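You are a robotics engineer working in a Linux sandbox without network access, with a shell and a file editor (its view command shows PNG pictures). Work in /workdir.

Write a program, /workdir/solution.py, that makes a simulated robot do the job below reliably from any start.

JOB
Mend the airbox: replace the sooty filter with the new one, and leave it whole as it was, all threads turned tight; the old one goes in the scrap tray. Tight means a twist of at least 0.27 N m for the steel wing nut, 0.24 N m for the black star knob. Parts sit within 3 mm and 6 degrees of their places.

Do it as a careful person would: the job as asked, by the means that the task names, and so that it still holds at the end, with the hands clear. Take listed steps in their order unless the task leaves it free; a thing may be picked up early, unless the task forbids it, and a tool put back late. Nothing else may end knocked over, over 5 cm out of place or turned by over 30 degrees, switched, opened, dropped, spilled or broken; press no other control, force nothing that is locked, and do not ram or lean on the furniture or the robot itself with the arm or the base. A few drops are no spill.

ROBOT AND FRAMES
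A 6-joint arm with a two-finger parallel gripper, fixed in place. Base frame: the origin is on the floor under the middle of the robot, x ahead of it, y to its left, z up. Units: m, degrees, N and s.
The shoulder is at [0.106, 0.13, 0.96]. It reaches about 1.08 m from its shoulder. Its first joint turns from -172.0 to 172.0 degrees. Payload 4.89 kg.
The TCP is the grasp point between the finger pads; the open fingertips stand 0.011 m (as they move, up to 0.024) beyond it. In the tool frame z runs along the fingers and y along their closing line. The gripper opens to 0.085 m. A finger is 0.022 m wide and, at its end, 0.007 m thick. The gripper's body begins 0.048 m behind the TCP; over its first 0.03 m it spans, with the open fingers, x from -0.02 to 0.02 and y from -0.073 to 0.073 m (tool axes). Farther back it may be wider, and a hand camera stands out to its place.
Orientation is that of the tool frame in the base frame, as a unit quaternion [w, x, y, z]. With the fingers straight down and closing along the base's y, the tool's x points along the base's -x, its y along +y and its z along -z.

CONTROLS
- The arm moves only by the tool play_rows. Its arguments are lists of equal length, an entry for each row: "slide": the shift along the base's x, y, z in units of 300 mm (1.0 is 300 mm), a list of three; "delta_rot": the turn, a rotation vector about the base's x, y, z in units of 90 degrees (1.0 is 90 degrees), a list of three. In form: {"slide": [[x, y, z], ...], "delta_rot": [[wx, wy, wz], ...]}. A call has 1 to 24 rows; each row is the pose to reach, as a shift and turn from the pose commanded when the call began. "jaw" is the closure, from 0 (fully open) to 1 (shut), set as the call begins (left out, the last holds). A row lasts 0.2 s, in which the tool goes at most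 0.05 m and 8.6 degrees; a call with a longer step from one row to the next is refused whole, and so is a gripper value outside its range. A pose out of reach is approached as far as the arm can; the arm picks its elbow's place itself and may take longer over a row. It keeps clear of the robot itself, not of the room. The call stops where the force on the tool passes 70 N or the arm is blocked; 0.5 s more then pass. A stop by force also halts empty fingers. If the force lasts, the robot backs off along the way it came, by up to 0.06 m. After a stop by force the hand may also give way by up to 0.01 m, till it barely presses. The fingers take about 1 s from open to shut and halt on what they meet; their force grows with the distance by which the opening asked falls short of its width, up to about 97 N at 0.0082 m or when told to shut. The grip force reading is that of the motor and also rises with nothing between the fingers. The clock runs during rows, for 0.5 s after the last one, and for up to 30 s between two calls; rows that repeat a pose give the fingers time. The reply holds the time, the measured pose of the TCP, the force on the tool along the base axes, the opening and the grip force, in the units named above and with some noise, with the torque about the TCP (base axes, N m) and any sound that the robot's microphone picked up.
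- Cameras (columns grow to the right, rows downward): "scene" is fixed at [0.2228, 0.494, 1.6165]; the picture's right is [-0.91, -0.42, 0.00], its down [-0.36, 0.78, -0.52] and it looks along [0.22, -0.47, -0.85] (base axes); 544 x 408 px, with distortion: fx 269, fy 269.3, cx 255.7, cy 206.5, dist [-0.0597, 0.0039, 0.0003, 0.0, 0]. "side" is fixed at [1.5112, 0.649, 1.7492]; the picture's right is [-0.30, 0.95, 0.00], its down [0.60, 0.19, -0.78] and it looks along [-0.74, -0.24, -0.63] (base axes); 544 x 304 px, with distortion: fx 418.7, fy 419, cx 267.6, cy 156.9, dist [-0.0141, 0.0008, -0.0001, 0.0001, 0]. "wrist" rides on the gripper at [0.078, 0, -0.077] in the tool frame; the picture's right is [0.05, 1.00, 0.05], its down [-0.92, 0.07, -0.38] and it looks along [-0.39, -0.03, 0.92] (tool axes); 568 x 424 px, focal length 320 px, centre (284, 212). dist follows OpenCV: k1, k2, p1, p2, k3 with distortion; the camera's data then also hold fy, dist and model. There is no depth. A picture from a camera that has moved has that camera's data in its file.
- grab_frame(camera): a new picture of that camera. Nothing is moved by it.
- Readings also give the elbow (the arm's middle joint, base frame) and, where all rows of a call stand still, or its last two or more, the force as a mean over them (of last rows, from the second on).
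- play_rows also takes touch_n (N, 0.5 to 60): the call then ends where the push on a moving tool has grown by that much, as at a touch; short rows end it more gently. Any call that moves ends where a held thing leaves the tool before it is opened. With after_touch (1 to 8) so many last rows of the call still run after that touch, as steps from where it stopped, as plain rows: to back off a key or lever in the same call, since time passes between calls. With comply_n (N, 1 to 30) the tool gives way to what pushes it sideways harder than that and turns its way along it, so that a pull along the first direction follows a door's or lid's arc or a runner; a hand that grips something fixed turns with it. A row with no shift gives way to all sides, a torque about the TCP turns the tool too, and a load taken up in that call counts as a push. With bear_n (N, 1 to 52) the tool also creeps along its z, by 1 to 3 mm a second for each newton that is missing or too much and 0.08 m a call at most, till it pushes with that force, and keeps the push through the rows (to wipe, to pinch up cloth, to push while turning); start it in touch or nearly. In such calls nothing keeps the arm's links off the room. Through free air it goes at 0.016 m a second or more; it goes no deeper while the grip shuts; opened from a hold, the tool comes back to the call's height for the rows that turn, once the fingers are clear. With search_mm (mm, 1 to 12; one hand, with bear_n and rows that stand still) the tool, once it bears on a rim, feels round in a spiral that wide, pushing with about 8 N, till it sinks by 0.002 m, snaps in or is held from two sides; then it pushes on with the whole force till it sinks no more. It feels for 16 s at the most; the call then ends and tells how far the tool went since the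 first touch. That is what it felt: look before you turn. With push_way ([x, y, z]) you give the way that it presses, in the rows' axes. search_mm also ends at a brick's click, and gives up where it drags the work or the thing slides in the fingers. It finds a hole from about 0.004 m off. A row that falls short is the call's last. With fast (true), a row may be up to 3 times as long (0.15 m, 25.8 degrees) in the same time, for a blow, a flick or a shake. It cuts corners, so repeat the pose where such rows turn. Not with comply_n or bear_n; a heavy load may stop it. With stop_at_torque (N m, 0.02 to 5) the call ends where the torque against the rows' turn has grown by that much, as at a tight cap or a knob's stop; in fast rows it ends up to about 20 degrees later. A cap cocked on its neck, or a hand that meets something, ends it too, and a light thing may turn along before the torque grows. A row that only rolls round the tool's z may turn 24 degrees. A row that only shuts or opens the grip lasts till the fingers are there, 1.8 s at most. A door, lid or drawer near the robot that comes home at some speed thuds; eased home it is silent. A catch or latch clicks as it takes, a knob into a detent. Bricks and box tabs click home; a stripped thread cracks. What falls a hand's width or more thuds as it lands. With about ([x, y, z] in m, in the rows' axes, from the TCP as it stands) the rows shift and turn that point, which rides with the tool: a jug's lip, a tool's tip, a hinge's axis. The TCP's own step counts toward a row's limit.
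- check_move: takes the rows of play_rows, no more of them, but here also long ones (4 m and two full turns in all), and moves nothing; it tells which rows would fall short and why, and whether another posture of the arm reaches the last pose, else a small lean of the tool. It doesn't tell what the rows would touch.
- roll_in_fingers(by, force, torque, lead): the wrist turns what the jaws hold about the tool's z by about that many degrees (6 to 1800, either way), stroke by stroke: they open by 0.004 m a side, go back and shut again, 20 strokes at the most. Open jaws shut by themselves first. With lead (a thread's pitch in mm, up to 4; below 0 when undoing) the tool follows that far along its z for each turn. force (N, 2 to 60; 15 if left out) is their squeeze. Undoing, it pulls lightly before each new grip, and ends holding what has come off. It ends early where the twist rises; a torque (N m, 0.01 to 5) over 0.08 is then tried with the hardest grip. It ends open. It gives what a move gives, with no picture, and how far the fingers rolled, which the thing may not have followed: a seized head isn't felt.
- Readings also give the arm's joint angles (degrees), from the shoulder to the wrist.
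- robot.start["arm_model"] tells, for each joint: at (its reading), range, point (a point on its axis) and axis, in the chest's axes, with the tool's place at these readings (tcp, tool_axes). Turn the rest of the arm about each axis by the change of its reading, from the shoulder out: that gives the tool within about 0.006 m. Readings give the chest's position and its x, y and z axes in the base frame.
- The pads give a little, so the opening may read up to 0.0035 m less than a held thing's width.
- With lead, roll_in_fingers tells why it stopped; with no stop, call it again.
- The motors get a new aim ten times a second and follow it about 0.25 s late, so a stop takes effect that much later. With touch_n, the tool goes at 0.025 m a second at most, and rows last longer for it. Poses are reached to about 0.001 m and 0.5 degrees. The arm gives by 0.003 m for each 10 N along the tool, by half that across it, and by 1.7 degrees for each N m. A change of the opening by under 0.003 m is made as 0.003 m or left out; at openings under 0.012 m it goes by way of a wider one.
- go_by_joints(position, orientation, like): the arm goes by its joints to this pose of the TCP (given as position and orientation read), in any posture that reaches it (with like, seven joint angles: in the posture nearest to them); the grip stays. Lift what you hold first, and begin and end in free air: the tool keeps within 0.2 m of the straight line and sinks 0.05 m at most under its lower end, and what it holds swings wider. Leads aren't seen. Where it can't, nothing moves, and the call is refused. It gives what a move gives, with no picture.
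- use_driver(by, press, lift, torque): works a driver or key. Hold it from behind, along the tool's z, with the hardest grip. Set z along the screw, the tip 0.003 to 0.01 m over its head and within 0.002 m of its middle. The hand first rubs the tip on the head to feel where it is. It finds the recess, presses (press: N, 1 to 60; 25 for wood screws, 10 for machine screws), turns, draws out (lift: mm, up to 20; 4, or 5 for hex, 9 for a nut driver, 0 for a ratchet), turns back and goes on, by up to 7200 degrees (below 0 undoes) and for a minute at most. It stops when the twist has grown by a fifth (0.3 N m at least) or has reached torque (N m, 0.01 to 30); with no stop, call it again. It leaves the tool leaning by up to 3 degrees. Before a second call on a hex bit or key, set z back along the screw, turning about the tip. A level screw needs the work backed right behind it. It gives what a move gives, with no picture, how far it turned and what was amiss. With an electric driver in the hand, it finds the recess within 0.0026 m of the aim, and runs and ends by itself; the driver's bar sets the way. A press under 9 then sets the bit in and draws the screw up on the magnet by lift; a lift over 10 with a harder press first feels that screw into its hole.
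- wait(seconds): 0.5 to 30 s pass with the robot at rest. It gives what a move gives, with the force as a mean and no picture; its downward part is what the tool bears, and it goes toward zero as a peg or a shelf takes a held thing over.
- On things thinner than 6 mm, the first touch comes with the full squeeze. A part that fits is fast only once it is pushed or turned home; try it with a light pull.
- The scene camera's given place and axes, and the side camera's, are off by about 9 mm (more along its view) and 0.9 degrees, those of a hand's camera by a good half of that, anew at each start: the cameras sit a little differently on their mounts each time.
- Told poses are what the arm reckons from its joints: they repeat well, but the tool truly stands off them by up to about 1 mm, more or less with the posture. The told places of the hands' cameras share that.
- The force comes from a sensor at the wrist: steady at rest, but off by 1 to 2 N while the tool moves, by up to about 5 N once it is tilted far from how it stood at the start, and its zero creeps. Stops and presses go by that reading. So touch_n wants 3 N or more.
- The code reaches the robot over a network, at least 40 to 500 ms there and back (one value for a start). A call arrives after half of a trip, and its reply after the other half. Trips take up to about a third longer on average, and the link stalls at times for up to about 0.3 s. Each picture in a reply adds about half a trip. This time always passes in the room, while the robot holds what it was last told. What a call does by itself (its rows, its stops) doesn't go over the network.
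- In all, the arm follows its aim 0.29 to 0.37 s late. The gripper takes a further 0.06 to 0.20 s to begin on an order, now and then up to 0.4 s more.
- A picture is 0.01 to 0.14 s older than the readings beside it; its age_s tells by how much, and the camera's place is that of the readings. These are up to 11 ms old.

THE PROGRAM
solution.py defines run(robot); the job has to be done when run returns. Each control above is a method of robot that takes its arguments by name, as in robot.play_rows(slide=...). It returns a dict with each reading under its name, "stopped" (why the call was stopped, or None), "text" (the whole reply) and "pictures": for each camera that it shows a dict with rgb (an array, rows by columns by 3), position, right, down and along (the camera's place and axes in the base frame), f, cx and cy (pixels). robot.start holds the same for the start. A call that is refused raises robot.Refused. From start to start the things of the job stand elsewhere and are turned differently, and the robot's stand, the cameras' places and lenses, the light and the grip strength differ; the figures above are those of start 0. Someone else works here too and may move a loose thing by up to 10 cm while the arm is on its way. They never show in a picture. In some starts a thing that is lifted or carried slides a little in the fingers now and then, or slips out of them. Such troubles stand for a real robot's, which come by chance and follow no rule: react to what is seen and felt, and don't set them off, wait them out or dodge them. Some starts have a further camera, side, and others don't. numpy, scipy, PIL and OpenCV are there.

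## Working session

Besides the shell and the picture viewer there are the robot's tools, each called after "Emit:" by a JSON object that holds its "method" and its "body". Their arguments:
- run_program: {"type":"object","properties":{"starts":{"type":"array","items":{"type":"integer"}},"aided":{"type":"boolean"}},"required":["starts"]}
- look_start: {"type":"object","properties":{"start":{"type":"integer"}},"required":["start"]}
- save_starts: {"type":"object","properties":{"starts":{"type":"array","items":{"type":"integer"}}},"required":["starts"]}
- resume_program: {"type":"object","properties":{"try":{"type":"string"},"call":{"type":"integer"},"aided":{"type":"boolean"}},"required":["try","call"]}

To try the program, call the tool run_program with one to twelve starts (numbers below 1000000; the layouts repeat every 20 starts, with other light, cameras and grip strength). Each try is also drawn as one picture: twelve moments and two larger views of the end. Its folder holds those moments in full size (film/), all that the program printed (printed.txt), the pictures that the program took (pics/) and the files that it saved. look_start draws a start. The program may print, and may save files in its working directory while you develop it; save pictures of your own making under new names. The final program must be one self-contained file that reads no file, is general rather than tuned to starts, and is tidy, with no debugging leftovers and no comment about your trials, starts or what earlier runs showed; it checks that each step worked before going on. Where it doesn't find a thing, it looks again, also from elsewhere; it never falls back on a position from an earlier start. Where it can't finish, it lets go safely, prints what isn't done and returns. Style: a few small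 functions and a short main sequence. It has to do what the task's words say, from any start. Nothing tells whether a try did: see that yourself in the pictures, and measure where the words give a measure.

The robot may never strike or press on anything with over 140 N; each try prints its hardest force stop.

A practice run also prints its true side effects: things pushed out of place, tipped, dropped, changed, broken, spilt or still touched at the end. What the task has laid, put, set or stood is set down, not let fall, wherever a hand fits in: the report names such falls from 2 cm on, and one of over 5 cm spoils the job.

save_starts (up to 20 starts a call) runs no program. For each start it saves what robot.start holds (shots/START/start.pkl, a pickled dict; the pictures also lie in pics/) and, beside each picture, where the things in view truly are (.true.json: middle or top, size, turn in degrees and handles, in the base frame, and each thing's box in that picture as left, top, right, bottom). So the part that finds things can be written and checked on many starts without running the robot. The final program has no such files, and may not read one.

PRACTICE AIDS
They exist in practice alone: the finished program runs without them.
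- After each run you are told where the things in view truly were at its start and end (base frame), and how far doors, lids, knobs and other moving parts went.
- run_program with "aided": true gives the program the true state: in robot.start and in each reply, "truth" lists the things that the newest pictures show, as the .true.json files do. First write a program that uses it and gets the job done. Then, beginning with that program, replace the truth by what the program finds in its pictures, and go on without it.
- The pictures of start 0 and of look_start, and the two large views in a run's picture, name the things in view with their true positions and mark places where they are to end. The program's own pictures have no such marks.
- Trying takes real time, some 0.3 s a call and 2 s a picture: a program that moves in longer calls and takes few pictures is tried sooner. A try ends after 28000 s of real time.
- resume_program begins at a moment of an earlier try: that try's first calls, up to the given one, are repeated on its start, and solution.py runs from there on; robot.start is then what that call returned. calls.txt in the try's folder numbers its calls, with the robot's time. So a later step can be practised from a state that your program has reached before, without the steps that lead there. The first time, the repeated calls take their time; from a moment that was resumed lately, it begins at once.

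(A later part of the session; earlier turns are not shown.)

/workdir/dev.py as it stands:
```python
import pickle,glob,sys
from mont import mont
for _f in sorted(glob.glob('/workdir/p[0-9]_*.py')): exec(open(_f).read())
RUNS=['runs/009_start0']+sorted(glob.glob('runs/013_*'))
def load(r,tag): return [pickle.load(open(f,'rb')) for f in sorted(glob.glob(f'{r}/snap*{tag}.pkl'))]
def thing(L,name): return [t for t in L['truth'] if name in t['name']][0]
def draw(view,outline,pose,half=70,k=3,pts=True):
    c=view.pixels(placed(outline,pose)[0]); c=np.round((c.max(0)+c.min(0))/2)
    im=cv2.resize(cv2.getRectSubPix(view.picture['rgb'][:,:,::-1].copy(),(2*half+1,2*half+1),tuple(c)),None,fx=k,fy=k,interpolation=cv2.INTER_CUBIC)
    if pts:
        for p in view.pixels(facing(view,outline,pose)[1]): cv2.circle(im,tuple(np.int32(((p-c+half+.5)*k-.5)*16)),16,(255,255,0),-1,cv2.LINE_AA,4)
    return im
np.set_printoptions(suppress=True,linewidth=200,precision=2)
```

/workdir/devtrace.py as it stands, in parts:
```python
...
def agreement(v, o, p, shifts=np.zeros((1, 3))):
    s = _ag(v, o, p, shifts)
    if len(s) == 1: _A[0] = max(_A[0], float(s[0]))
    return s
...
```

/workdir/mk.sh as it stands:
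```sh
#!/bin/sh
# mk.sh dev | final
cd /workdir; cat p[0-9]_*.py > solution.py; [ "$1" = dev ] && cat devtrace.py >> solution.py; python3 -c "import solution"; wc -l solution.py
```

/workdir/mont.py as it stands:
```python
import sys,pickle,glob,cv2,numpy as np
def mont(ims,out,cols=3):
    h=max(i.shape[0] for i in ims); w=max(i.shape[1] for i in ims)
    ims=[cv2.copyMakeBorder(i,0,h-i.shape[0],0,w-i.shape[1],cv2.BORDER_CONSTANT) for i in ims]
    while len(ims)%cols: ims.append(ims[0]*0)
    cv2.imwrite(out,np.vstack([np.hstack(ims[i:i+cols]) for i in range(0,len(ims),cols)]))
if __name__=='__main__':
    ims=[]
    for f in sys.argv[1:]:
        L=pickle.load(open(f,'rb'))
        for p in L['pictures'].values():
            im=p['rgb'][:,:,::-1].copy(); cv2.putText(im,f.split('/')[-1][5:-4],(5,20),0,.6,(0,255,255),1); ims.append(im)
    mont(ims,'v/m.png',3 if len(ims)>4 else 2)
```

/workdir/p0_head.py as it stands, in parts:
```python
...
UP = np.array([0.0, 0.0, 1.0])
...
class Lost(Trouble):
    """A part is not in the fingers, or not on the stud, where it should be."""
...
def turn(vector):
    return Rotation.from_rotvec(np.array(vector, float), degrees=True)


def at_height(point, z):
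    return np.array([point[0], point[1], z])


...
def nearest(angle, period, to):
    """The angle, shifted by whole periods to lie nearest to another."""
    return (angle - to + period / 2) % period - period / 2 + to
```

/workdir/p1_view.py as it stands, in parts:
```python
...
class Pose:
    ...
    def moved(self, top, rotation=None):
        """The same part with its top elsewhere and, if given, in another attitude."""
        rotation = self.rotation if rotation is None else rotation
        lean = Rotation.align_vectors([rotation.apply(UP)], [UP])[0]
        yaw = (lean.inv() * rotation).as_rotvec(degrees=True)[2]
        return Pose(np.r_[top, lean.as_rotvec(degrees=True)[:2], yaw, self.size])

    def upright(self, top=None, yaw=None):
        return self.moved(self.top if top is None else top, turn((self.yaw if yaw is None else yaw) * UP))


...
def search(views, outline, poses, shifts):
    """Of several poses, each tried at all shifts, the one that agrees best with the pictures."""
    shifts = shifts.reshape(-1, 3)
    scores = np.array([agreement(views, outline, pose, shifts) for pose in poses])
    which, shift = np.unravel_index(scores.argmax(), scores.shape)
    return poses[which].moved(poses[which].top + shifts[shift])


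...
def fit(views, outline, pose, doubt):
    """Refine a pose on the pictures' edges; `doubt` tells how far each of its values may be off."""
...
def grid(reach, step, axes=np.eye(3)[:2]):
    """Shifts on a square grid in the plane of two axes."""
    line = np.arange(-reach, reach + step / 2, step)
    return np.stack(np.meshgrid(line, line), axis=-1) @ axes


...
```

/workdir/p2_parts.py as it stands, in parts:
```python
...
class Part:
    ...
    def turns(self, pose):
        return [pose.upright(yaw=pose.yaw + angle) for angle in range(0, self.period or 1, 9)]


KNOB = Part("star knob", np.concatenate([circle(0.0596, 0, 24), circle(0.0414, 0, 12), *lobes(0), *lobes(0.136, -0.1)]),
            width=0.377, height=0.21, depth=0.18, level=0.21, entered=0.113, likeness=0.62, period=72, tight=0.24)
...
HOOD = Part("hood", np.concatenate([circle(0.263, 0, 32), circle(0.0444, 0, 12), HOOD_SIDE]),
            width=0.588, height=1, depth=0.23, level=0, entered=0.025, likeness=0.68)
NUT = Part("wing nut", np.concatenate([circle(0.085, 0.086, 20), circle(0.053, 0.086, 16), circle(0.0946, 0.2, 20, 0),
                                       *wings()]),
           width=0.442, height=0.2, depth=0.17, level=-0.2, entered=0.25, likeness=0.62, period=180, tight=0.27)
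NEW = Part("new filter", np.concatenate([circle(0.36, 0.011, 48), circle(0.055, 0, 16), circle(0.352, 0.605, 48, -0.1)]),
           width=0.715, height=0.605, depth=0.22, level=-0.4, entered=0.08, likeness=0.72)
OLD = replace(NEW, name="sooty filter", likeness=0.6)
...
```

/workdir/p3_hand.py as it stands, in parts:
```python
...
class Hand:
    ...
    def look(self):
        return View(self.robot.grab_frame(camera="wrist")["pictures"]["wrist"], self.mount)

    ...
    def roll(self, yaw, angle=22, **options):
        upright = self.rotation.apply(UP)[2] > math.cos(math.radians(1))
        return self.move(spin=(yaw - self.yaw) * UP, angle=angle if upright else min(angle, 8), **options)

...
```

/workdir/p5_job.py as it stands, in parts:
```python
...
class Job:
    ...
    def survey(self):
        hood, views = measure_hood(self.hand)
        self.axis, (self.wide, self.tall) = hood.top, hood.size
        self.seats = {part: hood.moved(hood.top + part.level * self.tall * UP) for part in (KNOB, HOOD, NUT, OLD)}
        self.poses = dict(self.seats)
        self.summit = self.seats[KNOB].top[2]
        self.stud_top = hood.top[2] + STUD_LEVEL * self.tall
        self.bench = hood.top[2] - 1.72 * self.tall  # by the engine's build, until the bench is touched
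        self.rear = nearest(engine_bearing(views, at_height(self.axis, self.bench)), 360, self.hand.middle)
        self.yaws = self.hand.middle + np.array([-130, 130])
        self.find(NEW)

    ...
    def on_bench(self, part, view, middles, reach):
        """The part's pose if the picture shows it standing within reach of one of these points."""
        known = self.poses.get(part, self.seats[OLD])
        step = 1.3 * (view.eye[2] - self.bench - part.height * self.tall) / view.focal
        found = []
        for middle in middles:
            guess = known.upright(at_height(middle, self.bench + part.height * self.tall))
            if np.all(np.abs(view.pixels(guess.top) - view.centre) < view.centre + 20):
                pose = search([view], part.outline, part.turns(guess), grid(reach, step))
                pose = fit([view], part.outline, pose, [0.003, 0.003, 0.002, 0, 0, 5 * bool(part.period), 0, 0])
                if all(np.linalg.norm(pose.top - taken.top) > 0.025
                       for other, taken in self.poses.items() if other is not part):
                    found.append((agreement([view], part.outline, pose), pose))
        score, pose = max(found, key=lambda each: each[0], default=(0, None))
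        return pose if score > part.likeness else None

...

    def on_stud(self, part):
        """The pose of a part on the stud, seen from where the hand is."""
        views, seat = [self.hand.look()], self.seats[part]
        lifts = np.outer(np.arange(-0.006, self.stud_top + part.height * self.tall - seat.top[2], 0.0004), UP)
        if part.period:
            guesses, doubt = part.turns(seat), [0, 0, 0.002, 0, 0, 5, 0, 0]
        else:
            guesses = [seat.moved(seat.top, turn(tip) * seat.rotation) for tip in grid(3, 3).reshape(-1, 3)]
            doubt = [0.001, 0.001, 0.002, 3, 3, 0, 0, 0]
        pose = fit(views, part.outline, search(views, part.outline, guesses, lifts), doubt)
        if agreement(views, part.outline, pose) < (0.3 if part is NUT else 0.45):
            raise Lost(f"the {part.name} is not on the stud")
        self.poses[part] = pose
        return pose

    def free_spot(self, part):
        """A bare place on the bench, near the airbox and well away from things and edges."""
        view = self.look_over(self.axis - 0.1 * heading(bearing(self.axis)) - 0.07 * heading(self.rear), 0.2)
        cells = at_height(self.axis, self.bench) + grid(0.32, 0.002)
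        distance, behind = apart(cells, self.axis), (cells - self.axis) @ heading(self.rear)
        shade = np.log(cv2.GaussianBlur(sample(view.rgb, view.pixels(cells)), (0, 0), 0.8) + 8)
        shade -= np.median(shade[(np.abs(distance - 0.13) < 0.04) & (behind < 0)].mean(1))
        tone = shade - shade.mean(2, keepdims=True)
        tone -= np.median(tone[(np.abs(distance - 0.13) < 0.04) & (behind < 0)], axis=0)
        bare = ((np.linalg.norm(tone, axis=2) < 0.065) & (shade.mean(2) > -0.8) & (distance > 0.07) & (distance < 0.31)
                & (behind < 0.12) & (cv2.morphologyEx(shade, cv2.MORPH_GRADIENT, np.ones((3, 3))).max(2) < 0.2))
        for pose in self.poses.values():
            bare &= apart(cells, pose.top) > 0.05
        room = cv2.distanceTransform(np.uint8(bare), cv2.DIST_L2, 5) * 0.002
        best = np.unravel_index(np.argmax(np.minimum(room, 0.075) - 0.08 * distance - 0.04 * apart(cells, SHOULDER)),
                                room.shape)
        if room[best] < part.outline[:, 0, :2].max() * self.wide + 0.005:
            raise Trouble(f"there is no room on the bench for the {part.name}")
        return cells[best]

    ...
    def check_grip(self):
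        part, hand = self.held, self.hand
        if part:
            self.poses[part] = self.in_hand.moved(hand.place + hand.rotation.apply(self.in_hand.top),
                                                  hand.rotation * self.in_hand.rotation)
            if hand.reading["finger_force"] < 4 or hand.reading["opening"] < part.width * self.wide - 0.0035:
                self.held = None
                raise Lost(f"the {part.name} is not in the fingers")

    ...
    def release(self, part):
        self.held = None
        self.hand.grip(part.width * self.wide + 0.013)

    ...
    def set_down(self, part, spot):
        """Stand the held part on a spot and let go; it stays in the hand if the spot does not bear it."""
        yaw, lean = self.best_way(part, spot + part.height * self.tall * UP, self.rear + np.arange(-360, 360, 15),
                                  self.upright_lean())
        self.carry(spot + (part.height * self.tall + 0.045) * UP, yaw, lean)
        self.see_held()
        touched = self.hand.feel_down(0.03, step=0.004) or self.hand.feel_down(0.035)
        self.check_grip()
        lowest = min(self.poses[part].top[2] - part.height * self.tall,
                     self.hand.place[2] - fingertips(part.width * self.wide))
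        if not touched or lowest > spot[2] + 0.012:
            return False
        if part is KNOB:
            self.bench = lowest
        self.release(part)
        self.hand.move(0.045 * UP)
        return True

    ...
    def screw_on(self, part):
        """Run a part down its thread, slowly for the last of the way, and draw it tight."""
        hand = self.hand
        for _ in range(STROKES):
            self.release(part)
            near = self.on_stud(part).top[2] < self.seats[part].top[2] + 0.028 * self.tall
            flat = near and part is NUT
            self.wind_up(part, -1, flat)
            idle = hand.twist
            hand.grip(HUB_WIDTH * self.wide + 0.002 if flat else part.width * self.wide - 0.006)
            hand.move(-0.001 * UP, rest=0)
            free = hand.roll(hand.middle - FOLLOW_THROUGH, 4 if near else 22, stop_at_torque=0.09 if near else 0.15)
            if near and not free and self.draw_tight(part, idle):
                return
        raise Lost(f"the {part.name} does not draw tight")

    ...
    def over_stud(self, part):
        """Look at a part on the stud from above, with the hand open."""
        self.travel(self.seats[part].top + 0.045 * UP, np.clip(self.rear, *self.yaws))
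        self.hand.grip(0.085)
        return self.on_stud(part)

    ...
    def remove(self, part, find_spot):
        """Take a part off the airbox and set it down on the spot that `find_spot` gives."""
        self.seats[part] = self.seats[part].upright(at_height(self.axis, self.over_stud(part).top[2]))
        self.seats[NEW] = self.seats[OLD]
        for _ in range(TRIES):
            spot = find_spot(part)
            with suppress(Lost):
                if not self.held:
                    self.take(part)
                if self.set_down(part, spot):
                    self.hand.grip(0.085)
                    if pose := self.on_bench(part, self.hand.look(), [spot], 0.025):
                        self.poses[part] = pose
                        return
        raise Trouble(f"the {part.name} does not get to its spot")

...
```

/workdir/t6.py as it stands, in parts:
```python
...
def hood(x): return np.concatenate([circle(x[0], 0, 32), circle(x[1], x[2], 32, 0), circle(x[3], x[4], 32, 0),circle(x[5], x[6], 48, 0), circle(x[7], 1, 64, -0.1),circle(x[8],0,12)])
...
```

```bash
cd /workdir; cut -c1-190 runs/014_start3/trace.txt; tail -12 runs/014_start1/trace.txt
```

```text
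   0     0 survey 
   3     3   spot_airbox . -> P[428.4 428.5 828.1|0.0 0.0 y0] a=0.84
   5     6   spot_airbox . -> P[425.6 425.7 833.3|0.0 0.0 y0] a=0.82
   5     6   adjust_camera . [0.4256, 0.4257, 0.8333] -> [0.4259, 0.426, 0.8323]
   7     9   adjust_camera . [0.4259, 0.426, 0.8323] -> [0.4267, 0.4269, 0.8354]
   9    14   adjust_camera . [0.4267, 0.4269, 0.8354] -> [0.4261, 0.4239, 0.8349]
  12    19   adjust_camera . [0.4261, 0.4239, 0.8349] -> [0.426, 0.4238, 0.835]
  17    34   feel_top [0.426, 0.4238, 0.835] -> 0.8403
  17    34   adjust_camera . [0.426, 0.4238, 0.835] 0.8403 -> [0.426, 0.4238, 0.8402]
  22    43   adjust_camera . [0.426, 0.4238, 0.8402] 0.8403 -> [0.4261, 0.4238, 0.8402]
  22    43  measure_hood  -> (P[426.1 423.8 822.8|0.0 0.0 y0],.)
  22    43  find new filter
  26    49   on_bench new filter . .. 0.04 -> P[669.5 395.5 728.5|0.0 0.0 y0] a=0.93 err [0.5, -0.5, -0.5] tilt 0
  26    49 survey -> None a=0.93 size 0.0793 0.0838 rear 154 bench 0.6786 mount [-0.0026, 0.0016, -0.0049, 0.0037, -0.0034, -0.0009]
  26    49 remove star knob .
  30    57  on_stud star knob -> P[426.1 423.8 840.4|0.0 0.0 y63] a=0.72 err [0.1, -0.2, 0.4] tilt 0
  34    64  free_spot star knob -> [0.3821, 0.2558, 0.6786]
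  38    71  on_stud star knob -> P[426.1 423.8 840.1|0.0 0.0 y63] a=0.74 err [0.1, -0.2, 0.1] tilt 0
  38    71  unscrew star knob
  41    74   on_stud star knob -> P[426.1 423.8 840.3|0.0 0.0 y63] a=0.75 err [0.1, -0.2, 0.3] tilt 0
  48    89   on_stud star knob -> P[426.1 423.8 840.7|0.0 0.0 y0] a=0.81 err [0.1, -0.2, -0.3] tilt 0
  55   103   on_stud star knob -> P[426.1 423.8 841.6|0.0 0.0 y37] a=0.79 err [0.1, -0.2, -0.4] tilt 0
  62   118   on_stud star knob -> P[426.1 423.8 842.1|0.0 0.0 y2] a=0.80 err [0.1, -0.2, 0.1] tilt 0
  69   133   on_stud star knob -> P[426.1 423.8 843.1|0.0 0.0 y38] a=0.78 err [0.1, -0.2, 0.1] tilt 0
  76   147   on_stud star knob -> P[426.1 423.8 843.8|0.0 0.0 y1] a=0.80 err [0.1, -0.2, -0.2] tilt 0
  83   162   on_stud star knob -> P[426.1 423.8 844.3|0.0 0.0 y38] a=0.79 err [0.1, -0.2, 0.3] tilt 0
  90   177   on_stud star knob -> P[426.1 423.8 845.6|0.0 0.0 y1] a=0.81 err [0.1, -0.2, 0.6] tilt 0
  97   192   on_stud star knob -> P[426.1 423.8 845.5|0.0 0.0 y37] a=0.80 err [0.1, -0.2, -0.5] tilt 0
 104   207   on_stud star knob -> P[426.1 423.8 846.6|0.0 0.0 y3] a=0.81 err [0.1, -0.2, 0.6] tilt 0
 112   223  see_held  -> P[425.5 423.8 881.3|0.8 0.2 y-107] a=0.68 err [-0.5, -0.2, -0.7] tilt 0 in P[0.6 0.2 -9.9|-0.6 -0.7 y108] F74
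 112   223  set_down star knob [0.3821, 0.2558, 0.6786]
 112   223   best_way star knob [0.3821, 0.2558, 0.6962] .. 0 -> (153.9,0)
 115   228   see_held  -> P[382.4 255.7 741.1|0.7 -0.1 y-98] a=0.73 err [-0.6, -0.3, -0.9] tilt 0 in P[0.6 0.2 -9.6|-0.5 -0.4 y108] F74
 119   237  set_down -> True a=0.73
 121   239  on_bench star knob . . 0.025 -> P[382.5 255.7 696.2|0.0 0.0 y-98] a=0.88 err [-0.5, 0.7, -0.8] tilt 0
 121   239 remove hood .
 126   246  on_stud hood -> P[426.0 424.2 822.9|-0.0 0.1 y0] a=0.78 err [0.0, 0.2, -0.1] tilt 0
 130   253  free_spot hood -> [0.5001, 0.2978, 0.6787]
 134   259  on_stud hood -> P[426.1 423.8 823.2|0.0 0.0 y0] a=0.81 err [0.1, -0.2, 0.2] tilt 0
 137   266  grasp hood 153.6 -> None
 139   269  see_held  -> P[425.5 424.0 947.9|-0.1 -0.2 y-0] a=0.87 err [-0.5, -0.0, -1.1] tilt 0 in P[0.7 0.1 -2.6|0.2 0.6 y-154] F40
 139   269  set_down hood [0.5001, 0.2978, 0.6787]
 139   269   best_way hood [0.5001, 0.2978, 0.7625] .. 0 -> (153.9,0)
 142   273   see_held  -> P[499.4 298.5 808.3|-0.5 -0.5 y0] a=0.87 err [-0.6, 0.5, -0.7] tilt 1 in P[0.9 -0.2 -2.3|0.3 0.6 y-154] F39
 146   283  set_down -> True a=0.87
 148   284  on_bench hood . . 0.025 -> P[500.5 298.2 761.6|0.0 0.0 y0] a=0.89 err [-0.5, 0.2, -0.4] tilt 0
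 148   284 remove wing nut .
 153   290  on_stud wing nut -> P[426.1 423.8 808.5|0.0 0.0 y117] a=0.59 err [0.1, -0.2, -0.5] tilt 0
 157   297  free_spot wing nut -> [0.3081, 0.3298, 0.6787]
 161   304  on_stud wing nut -> P[426.1 423.8 807.9|0.0 0.0 y117] a=0.57 err [0.1, -0.2, -1.1] tilt 0
 161   304  unscrew wing nut
 168   318   on_stud wing nut -> P[426.1 423.8 808.3|0.0 0.0 y36] a=0.49 err [0.1, -0.2, -0.7] tilt 0
 175   330   on_stud wing nut -> P[426.1 423.8 808.9|0.0 0.0 y146] a=0.72 err [0.1, -0.2, -0.1] tilt 0
 182   344   on_stud wing nut -> P[426.1 423.8 809.6|0.0 0.0 y146] a=0.73 err [0.1, -0.2, -0.4] tilt 0
 189   357   on_stud wing nut -> P[426.1 423.8 810.4|0.0 0.0 y146] a=0.72 err [0.1, -0.2, 0.4] tilt 0
 196   371   on_stud wing nut -> P[426.1 423.8 810.8|0.0 0.0 y146] a=0.72 err [0.1, -0.2, -0.2] tilt 0
 203   385   on_stud wing nut -> P[426.1 423.8 811.4|0.0 0.0 y145] a=0.71 err [0.1, -0.2, -0.6] tilt 0
 210   398   on_stud wing nut -> P[426.1 423.8 811.8|0.0 0.0 y146] a=0.73 err [0.1, -0.2, -0.2] tilt 0
 217   411   on_stud wing nut -> P[426.1 423.8 812.5|0.0 0.0 y146] a=0.70 err [0.1, -0.2, -0.5] tilt 0
 224   425   on_stud wing nut -> P[426.1 423.8 813.3|0.0 0.0 y146] a=0.70 err [0.1, -0.2, 0.3] tilt 0
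 232   440  see_held  -> P[426.2 423.4 882.0|-0.5 -0.0 y-34] a=0.75 err [0.2, -0.6, -0.0] tilt 0 in P[-0.8 0.0 -9.1|0.5 0.5 y-180] F73
 232   440  set_down wing nut [0.3081, 0.3298, 0.6787]
 232   440   best_way wing nut [0.3081, 0.3298, 0.6954] .. 0 -> (63.86,0)
 235   446   see_held  -> P[308.7 329.8 740.0|-0.1 0.5 y-116] a=0.74 err [-0.3, -0.2, -1.0] tilt 0 in P[-0.5 -0.1 -9.7|0.1 0.3 y-180] F74
 239   455  set_down -> True a=0.74
 241   457  on_bench wing nut . . 0.025 -> P[308.1 329.1 696.7|0.0 0.0 y-116] a=0.75 err [-0.9, -0.9, 0.7] tilt 0
 241   457 remove sooty filter .
 246   465  on_stud sooty filter -> P[426.1 423.8 790.1|0.5 -0.2 y0] a=0.74 err [0.1, -0.2, 0.1] tilt 0
 253   476  tray_spot sooty filter -> [0.5944, 0.5828, 0.6827]
 257   483  on_stud sooty filter -> P[426.0 423.9 789.9|0.5 -0.2 y0] a=0.74 err [-0.0, -0.1, -0.1] tilt 0
 260   490  grasp sooty filter 153.8 -> None
 262   492  see_held  -> P[425.9 423.6 916.0|-0.0 -0.1 y0] a=0.78 err [-0.1, -0.4, 0.0] tilt 0 in P[-0.5 -0.0 -0.6|0.1 0.2 y-154] F32
 262   492  set_down sooty filter [0.5944, 0.5828, 0.6827]
 262   492   best_way sooty filter [0.5944, 0.5828, 0.7334] .. 0 -> (153.9,0)
 265   497   see_held  -> P[593.9 582.5 778.4|-0.4 -0.1 y1] a=0.85 err [-0.1, -0.5, -0.6] tilt 0 in P[-0.2 0.3 -0.7|0.2 0.1 y-154] F32
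 269   506  set_down -> True a=0.85
 271   507  on_bench sooty filter . . 0.025 -> P[594.1 582.9 733.1|0.0 0.0 y1] a=0.93 err [-0.9, -0.1, -0.9] tilt 0
 271   507 refit new filter
 271   507  pick_up new filter
 271   507   best_way new filter [0.6695, 0.3955, 0.7285] .. -> (150,0)
 276   515   on_bench new filter . . 0.02 -> P[668.5 395.7 729.1|0.0 0.0 y0] a=0.96 err [-0.5, -0.3, 0.1] tilt 0
 279   522   grasp new filter 150 0 -> None
 281   525  see_held  -> P[668.5 395.2 916.2|0.1 0.5 y-0] a=0.85 err [0.5, 0.2, -0.8] tilt 0 in P[-0.6 0.0 -0.5|0.0 -0.2 y-150] F44
 281   525  slip_on new filter
 284   529   see_held  -> P[426.2 424.0 897.9|0.1 -0.1 y4] a=0.87 err [0.2, -0.0, -0.1] tilt 0 in P[-0.7 0.0 -0.5|-0.1 -0.0 y-150] F44
 288   540   see_held  -> P[426.7 423.5 790.3|-0.1 0.2 y4] a=0.71 err [-0.3, -0.5, 0.3] tilt 0 in P[-0.4 0.2 -0.4|0.2 -0.3 y-150] F45
 293   546  on_stud new filter -> P[426.2 423.8 789.2|0.6 0.9 y0] a=0.82 err [-0.8, -0.2, -0.8] tilt 0
 293   546 refit wing nut
 293   546  pick_up wing nut
 293   546   best_way wing nut [0.3081, 0.3291, 0.6967] [-836.1291, -656.1291, -476.1291, -296.1291, -116.1291, 63.8709, 243.8709, 423.8709] -> (63.87,0)
 298   554   on_bench wing nut . . 0.02 -> P[308.0 329.2 696.5|0.0 0.0 y-116] a=0.76 err [-1.0, -0.8, 0.5] tilt 0
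 301   562   grasp wing nut 63.84 0 -> None
 303   565  see_held  -> P[308.1 329.2 882.3|-0.8 0.0 y-116] a=0.71 err [0.1, -0.8, 0.3] tilt 0 in P[0.2 -0.0 -8.3|-0.3 0.7 y180] F74
 303   565  slip_on wing nut
 306   570   see_held  -> P[425.8 423.7 863.3|-0.5 -0.5 y-15] a=0.74 err [-0.2, -0.3, -0.7] tilt 0 in P[0.4 0.0 -8.8|0.1 0.5 y180] F73
 309   576   see_held  -> P[425.8 423.8 812.9|0.2 -0.6 y-15] a=0.65 err [-0.2, -0.2, -1.1] tilt 0 in P[0.4 0.3 -9.1|-0.2 0.2 y180] F74
 310   580  screw_on wing nut
 312   582   on_stud wing nut -> P[426.1 423.8 811.9|0.0 0.0 y106] a=0.63 err [0.1, -0.2, -1.1] tilt 0
 319   594   on_stud wing nut -> P[426.1 423.8 811.4|0.0 0.0 y105] a=0.64 err [0.1, -0.2, -0.6] tilt 0
 326   607   on_stud wing nut -> P[426.1 423.8 810.5|0.0 0.0 y105] a=0.63 err [0.1, -0.2, -1.5] tilt 0
 333   621   on_stud wing nut -> P[426.1 423.8 810.5|0.0 0.0 y19] a=0.39 err [0.1, -0.2, -0.5] tilt 0
 341   642   on_stud wing nut -> P[426.1 423.8 809.8|0.0 0.0 y19] a=0.40 err [0.1, -0.2, -1.2] tilt 0
 349   664   on_stud wing nut -> P[426.1 423.8 809.6|0.0 0.0 y18] a=0.36 err [0.1, -0.2, -0.4] tilt 0
 357   684   on_stud wing nut -> P[426.1 423.8 808.5|0.0 0.0 y49] a=0.47 err [0.1, -0.2, -1.5] tilt 0
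 366   707   on_stud wing nut -> P[426.1 423.8 808.4|0.0 0.0 y47] a=0.47 err [0.1, -0.2, -0.6] tilt 0
 375   731   on_stud wing nut -> P[426.1 423.8 807.4|0.0 0.0 y48] a=0.47 err [0.1, -0.2, -0.6] tilt 0
 384   754   on_stud wing nut -> P[426.1 423.8 806.6|0.0 0.0 y48] a=0.44 err [0.1, -0.2, -1.4] tilt 0
 393   777   on_stud wing nut -> P[426.1 423.8 806.4|0.0 0.0 y48] a=0.45 err [0.1, -0.2, -0.6] tilt 0
 402   801   on_stud wing nut -> P[426.1 423.8 805.8|0.0 0.0 y48] a=0.45 err [0.1, -0.2, -1.2] tilt 0
 408   814   STOP stopped in row 15: the torque grew by the amount asked; the commanded pose is now the measured one
 413   824   draw_tight wing nut 0 -> True 29 33 36 36 46 open 0.0143 F74
 419   833  on_stud wing nut -> P[426.1 423.8 805.8|0.0 0.0 y120] a=0.50 err [0.1, -0.2, -0.2] tilt 0
 419   833 refit hood
 419   833  pick_up hood
 419   833   best_way hood [0.5005, 0.2982, 0.7616] .. -> (150.1,0)
 424   839   on_bench hood . . 0.02 -> P[500.6 298.4 761.4|0.0 0.0 y0] a=0.89 err [-0.4, 0.4, -0.6] tilt 0
 427   846   grasp hood 150.1 0 -> None
 429   849  see_held  -> P[500.3 298.1 949.2|-0.1 -0.2 y0] a=0.84 err [-0.7, 0.1, -0.8] tilt 0 in P[-0.0 0.3 -2.0|-0.2 0.3 y-150] F33
 429   849  slip_on hood
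 432   853   see_held  -> P[426.5 424.3 931.3|0.1 -0.3 y-0] a=0.84 err [-0.5, 0.3, -0.7] tilt 0 in P[0.3 0.1 -1.8|-0.2 0.4 y-150] F33
 436   863   see_held  -> P[426.4 423.7 821.9|0.1 0.2 y0] a=0.79 err [-0.6, -0.3, -1.1] tilt 0 in P[0.1 0.3 -1.7|-0.1 -0.2 y-150] F34
 441   870  on_stud hood -> P[426.7 423.6 822.8|0.1 0.4 y0] a=0.79 err [-0.3, -0.4, -0.2] tilt 0
 441   870 refit star knob
 441   870  pick_up star knob
 441   870   best_way star knob [0.3825, 0.2557, 0.6962] .. -> (154,0)
 446   876   on_bench star knob . . 0.02 -> P[382.6 255.3 696.4|0.0 0.0 y-98] a=0.87 err [-0.4, 0.3, -0.6] tilt 0
 449   884   grasp star knob 153.9 0 -> None
 451   887  see_held  -> P[382.2 255.5 881.9|0.7 0.3 y-98] a=0.72 err [-0.8, 0.5, -1.1] tilt 0 in P[0.3 -0.0 -9.1|-0.3 -0.7 y108] F73
 451   887  slip_on star knob
 454   891   see_held  -> P[426.4 423.3 864.5|0.1 0.5 y-87] a=0.69 err [-0.6, 0.3, -1.5] tilt 0 in P[0.2 0.0 -9.1|-0.0 -0.7 y108] F74
 457   894   see_held  -> P[426.3 423.3 849.1|0.1 0.4 y-86] a=0.71 err [-0.7, 0.3, -0.9] tilt 0 in P[-0.1 0.1 -8.4|-0.1 -0.4 y108] F74
 458   898  screw_on star knob
 460   900   on_stud star knob -> P[426.1 423.8 846.0|0.0 0.0 y33] a=0.91 err [0.1, -0.2, -1.0] tilt 0
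 467   914   on_stud star knob -> P[426.1 423.8 845.5|0.0 0.0 y-3] a=0.89 err [0.1, -0.2, -0.5] tilt 0
 474   928   on_stud star knob -> P[426.1 423.8 845.0|0.0 0.0 y33] a=0.92 err [0.1, -0.2, -0.0] tilt 0
 481   942   on_stud star knob -> P[426.1 423.8 844.0|0.0 0.0 y-3] a=0.89 err [0.1, -0.2, -1.0] tilt 0
 488   957   on_stud star knob -> P[426.1 423.8 843.6|0.0 0.0 y34] a=0.91 err [0.1, -0.2, -0.4] tilt 0
 495   972   on_stud star knob -> P[426.1 423.8 842.9|0.0 0.0 y-2] a=0.89 err [0.1, -0.2, -0.1] tilt 0
 502   986   on_stud star knob -> P[426.1 423.8 842.4|0.0 0.0 y33] a=0.91 err [0.1, -0.2, -0.6] tilt 0
 511  1012   on_stud star knob -> P[426.1 423.8 841.6|0.0 0.0 y-3] a=0.89 err [0.1, -0.2, -0.4] tilt 0
 520  1038   on_stud star knob -> P[426.1 423.8 840.9|0.0 0.0 y34] a=0.91 err [0.1, -0.2, -0.1] tilt 0
 529  1065   on_stud star knob -> P[426.1 423.8 840.1|0.0 0.0 y-2] a=0.89 err [0.1, -0.2, -0.9] tilt 0
 538  1093   on_stud star knob -> P[426.1 423.8 839.7|0.0 0.0 y34] a=0.90 err [0.1, -0.2, -0.3] tilt 0
 543  1102   STOP stopped in row 22: the torque grew by the amount asked; the commanded pose is now the measured one
 556  1125   draw_tight star knob -0.01 -> True 2 13 4 6 7 13 21 12 21 5 21 44 42 open 0.0299 F73
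 561  1133  on_stud star knob -> P[426.1 423.8 839.7|0.0 0.0 y7] a=0.74 err [0.1, -0.2, -0.3] tilt 0
 561  1133 back_off 
 129   210 remove wing nut .
 134   215  on_stud wing nut -> P[555.3 468.2 849.2|0.0 0.0 y133] a=0.54 err [0.3, 0.2, -0.8] tilt 0
 138   221  free_spot wing nut -> [0.4813, 0.2402, 0.7245]
 142   227  on_stud wing nut -> P[555.3 468.2 849.4|0.0 0.0 y133] a=0.52 err [0.3, 0.2, -0.6] tilt 0
 142   227  unscrew wing nut
 149   239   on_stud wing nut -> P[555.3 468.2 850.2|0.0 0.0 y54] a=0.36 err [0.3, 0.2, 0.2] tilt 0
 152   244  unscrew !! Lost('the wing nut is not in the fingers') 0.36
 153   244   STOP stopped in row 3: the force on the tool passed its limit at 73 N (the readings are from after the stop); the c
 154   245   STOP stopped in row 3: the force on the tool passed its limit at 70 N (the readings are from after the stop); the c
 154   246  free_spot !! Trouble('the arm cannot get where it has to') 0.00
 154   246 remove !! Trouble('the arm cannot get where it has to') 0.00
 154   246 back_off 
```

```bash
cd /workdir && cat > lg.py <<'E'
import pickle,sys,numpy as np
from scipy.spatial.transform import Rotation as R
LOG=pickle.load(open(sys.argv[1]+'/log.pkl','rb'))
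for n,k,L in LOG:
    if int(sys.argv[2])<=n<=int(sys.argv[3]):
        w,x,y,z=L['orientation']; v=R.from_quat([x,y,z,w]).apply([-1,0,0]); s=k.pop('slide',[0]*4); d=k.pop('delta_rot',[0]*4)
        print(n,L['time_s'],np.round(np.array(s[:3])*300,1).tolist(),round(d[2]*90),{a:round(b,2) for a,b in k.items()},'->',L['position'],'y%.0f'%np.degrees(np.arctan2(v[1],v[0])),'F',L.get('mean force',L['force']),'Mz',L['moment'][2],L['opening'],L['finger_force'],(L['stopped'] or '')[11:50])
E
python3 lg.py runs/014_start1 142 156; python3 - <<'E'
from dev import *
ims=[]
for f in ['runs/014_start1/snap_0142.pkl','runs/014_start1/snap_0149.pkl','runs/014_start3/snap_0168.pkl','runs/014_start3/snap_0326.pkl','runs/014_start3/snap_0333.pkl','runs/014_start3/snap_0341.pkl','runs/014_start3/snap_0349.pkl','runs/014_start3/snap_0366.pkl']:
    L=pickle.load(open(f,'rb')); print(thing(L,'nut')['yaw']+90); ims.append(cv2.resize(L['pictures']['wrist']['rgb'][200:400,174:394,::-1],None,fx=2,fy=2,interpolation=cv2.INTER_CUBIC))
mont(ims,'v/m.png',4)
for r in RUNS:
    a=thing(load(r,'04_cal')[0],'hood'); k=thing(load(r,'04_cal')[0],'knob'); b=load(r,'nut_on')[0]; c=load(r,'nut_done')[0]; d=load(r,'_done')[-1]; H=a['size'][2]; z=a['foot_top_z'][1]
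    print(r,H,[round((t['foot_top_z'][1]-z-l*H)*1000,1) for t,l in ((thing(b,'sooty'),-.4),(thing(c,'new f'),-.4),(thing(b,'nut'),-.2),(thing(c,'nut'),-.2),(k,.21),(thing(d,'knob'),.21))])
E
```

```text
143 228.7 [0.0, 0.0, 0.0] 0 {'jaw': 0.45} -> [0.5554, 0.4686, 0.8942] y151 F [-0.22, 0.11, -0.15] Mz 0.03 0.0472 0.0 
144 230.6 [0.0, 0.0, 0.0] -108 {} -> [0.5554, 0.4687, 0.8943] y43 F [-0.7, 0.5, -0.2] Mz 0.01 0.0472 0.0 
145 232.1 [-0.1, -0.5, -34.3] 0 {} -> [0.5551, 0.4677, 0.8601] y43 F [-0.39, 0.27, -0.05] Mz 0.02 0.0472 0.0 
146 233.8 [0.0, 0.0, 0.0] 0 {'jaw': 1.0} -> [0.5549, 0.468, 0.8601] y43 F [-1.19, 0.75, 0.22] Mz 0.01 0.014 32.7 
147 237.2 [0.0, 0.0, 0.0] 100 {} -> [0.5552, 0.4683, 0.8612] y143 F [-1.2, 0.6, 2.2] Mz 0.0 0.0124 32.2 
148 238.7 [0.0, 0.0, 0.0] 0 {'jaw': 0.45} -> [0.5551, 0.4682, 0.8605] y143 F [-0.77, 0.2, 0.24] Mz 0.04 0.0468 0.1 
150 240.7 [0.0, 0.0, 0.0] -89 {} -> [0.5551, 0.4682, 0.8605] y54 F [-0.3, -0.2, -0.5] Mz -0.01 0.0468 0.1 
151 242.2 [0.2, -0.0, -1.7] 0 {} -> [0.5557, 0.4681, 0.8585] y54 F [-0.39, -0.13, 0.2] Mz 0.01 0.0468 0.0 
152 243.7 [0.0, 0.0, 0.0] 0 {'jaw': 1.0} -> [0.5552, 0.4684, 0.8587] y54 F [-1.89, 0.84, 0.5] Mz 0.01 0.0132 32.6 
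153 245.0 [0.0, 0.0, 75.3] 0 {} -> [0.5541, 0.4668, 0.8912] y54 F [0.7, 1.5, -5.3] Mz 0.0 0.0052 33.1 row 3: the force on the tool passed its
154 246.3 [-47.3, -120.0, 192.8] -19 {} -> [0.5531, 0.4655, 0.8923] y53 F [1.0, 4.2, -8.0] Mz 0.03 0.0052 32.7 row 3: the force on the tool passed its
155 248.0 [0.0, 0.0, 0.0] 0 {'jaw': 0.7} -> [0.5531, 0.4655, 0.8923] y53 F [-0.29, 0.56, -0.66] Mz 0.01 0.0252 0.0 
156 249.5 [0.0, 0.0, 111.7] 0 {} -> [0.5529, 0.4654, 1.0031] y53 F [0.0, 0.6, 0.0] Mz 0.0 0.0252 0.0 
133.0
210.0
217.0
106.0
49.0
229.0
49.0
47.0
runs/009_start0 0.082 [-0.2, -0.2, 0.4, 0.4, 0.8, -0.2]
runs/013_start1 0.081 [0.4, 0.4, 0.2, 0.2, 1.0, -0.0]
runs/013_start13 0.074 [0.6, 0.6, 0.8, -0.2, 1.5, 0.5]
runs/013_start18 0.093 [1.2, 1.2, 0.6, 0.6, 1.5, 0.5]
runs/013_start19 0.1 [-0.0, -0.0, -0.0, -0.0, -0.0, -0.0]
runs/013_start2 0.072 [-0.2, -0.2, 0.4, -0.6, 0.9, 2.9]
runs/013_start6 0.077 [-0.2, -0.2, 0.4, -0.6, -0.2, -0.2]
```

View /workdir/v/m.png

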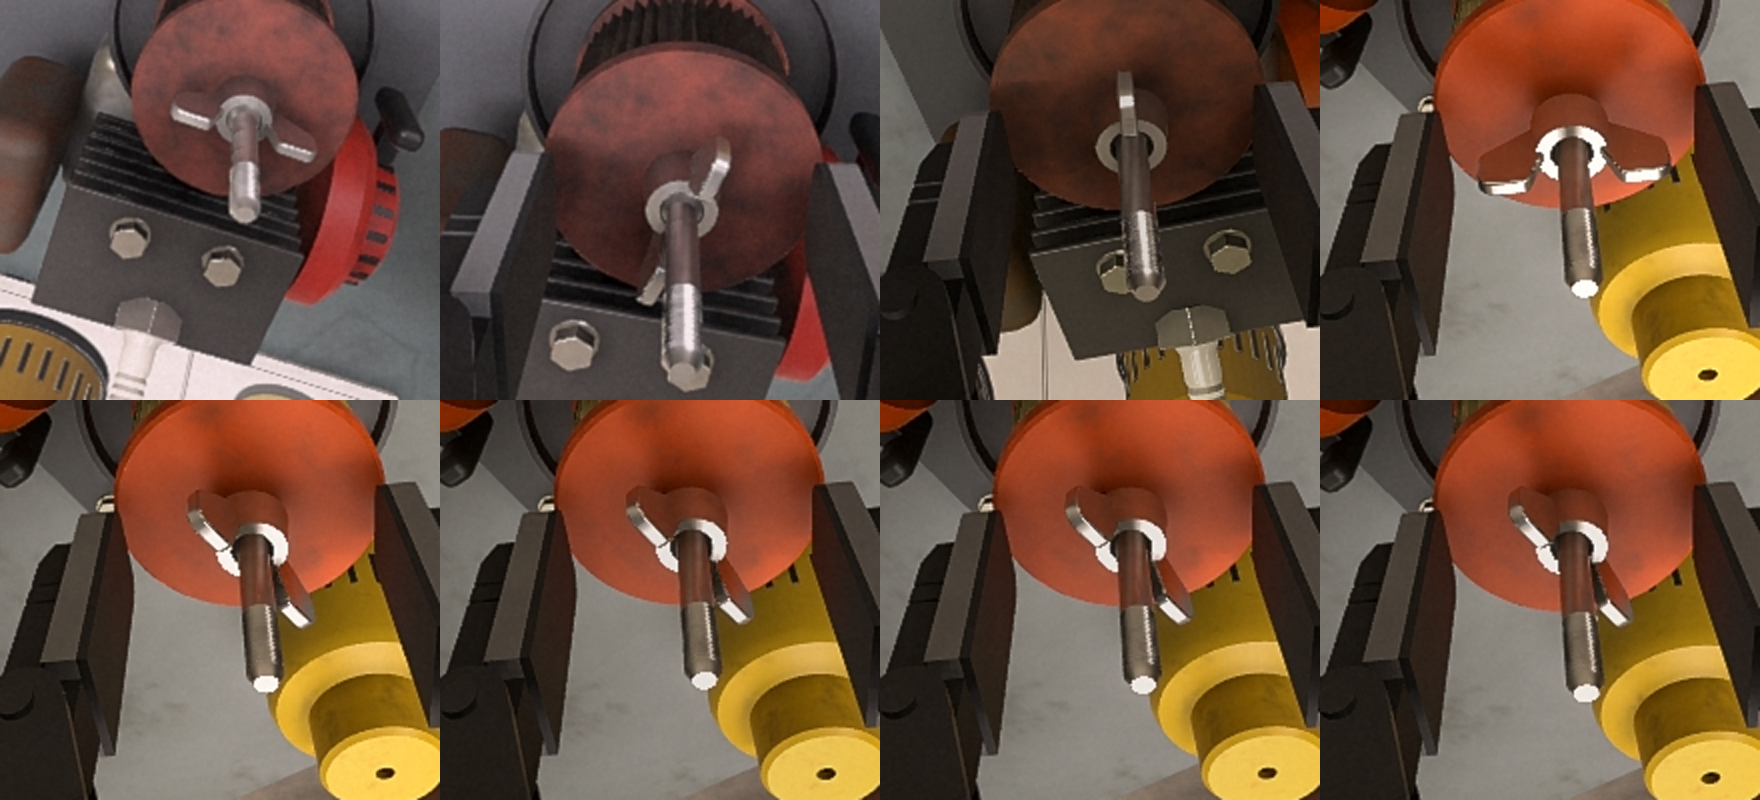

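```bash
cd /workdir && python3 - <<'E'
s=open('p5_job.py').read()
a=s.index("    def on_stud("); b=s.index("    def free_spot(")
s=s[:a]+'''    def on_stud(self, part):
        """The pose of a part on the stud, seen from the side where the hand is or else a quarter turn away."""
        hand, seat = self.hand, self.seats[part]
        lifts = np.outer(np.arange(-0.006, self.stud_top + part.height * self.tall - seat.top[2], 0.0004), UP)
        if part.period:
            guesses, doubt = part.turns(seat), [0, 0, 0.002, 0, 0, 5, 0, 0]
        else:
            guesses = [seat.moved(seat.top, turn(tip) * seat.rotation) for tip in grid(3, 3).reshape(-1, 3)]
            doubt = [0.001, 0.001, 0.002, 3, 3, 0, 0, 0]
        for again in (False, True):
            if again:
                hand.roll(hand.yaw - math.copysign(90, hand.yaw - hand.middle))
            views = [hand.look()]
            pose = fit(views, part.outline, search(views, part.outline, guesses, lifts), doubt)
            end_on = part is NUT and abs(nearest(pose.yaw - hand.yaw, 180, 0)) > 45
            if agreement(views, part.outline, pose) > 0.55 * part.likeness and (again or not end_on):
                self.poses[part] = pose
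                return pose
        raise Lost(f"the {part.name} is not on the stud")

'''+s[b:]
s=s.replace('''                self.held = None
                raise Lost(f"the {part.name} is not in the fingers")''','''                self.release(part)
                raise Lost(f"the {part.name} is not in the fingers")''')
s=s.replace('''        self.seats[part] = self.seats[part].upright(at_height(self.axis, self.over_stud(part).top[2]))
        self.seats[NEW] = self.seats[OLD]
''','')
s=s.replace('''        self.seats = {part: hood.moved(hood.top + part.level * self.tall * UP) for part in (KNOB, HOOD, NUT, OLD)}
        self.poses = dict(self.seats)
''','''        self.poses = {part: hood.moved(hood.top + part.level * self.tall * UP) for part in (KNOB, HOOD, NUT, OLD)}
        self.seats = {**self.poses, NEW: self.poses[OLD]}
''').replace("self.poses.get(part, self.seats[OLD])","self.poses.get(part, self.seats[part])").replace("0.028 * self.tall","0.022 * self.tall")
open('p5_job.py','w').write(s)
E
./mk.sh dev
```

```text
939 solution.py
```

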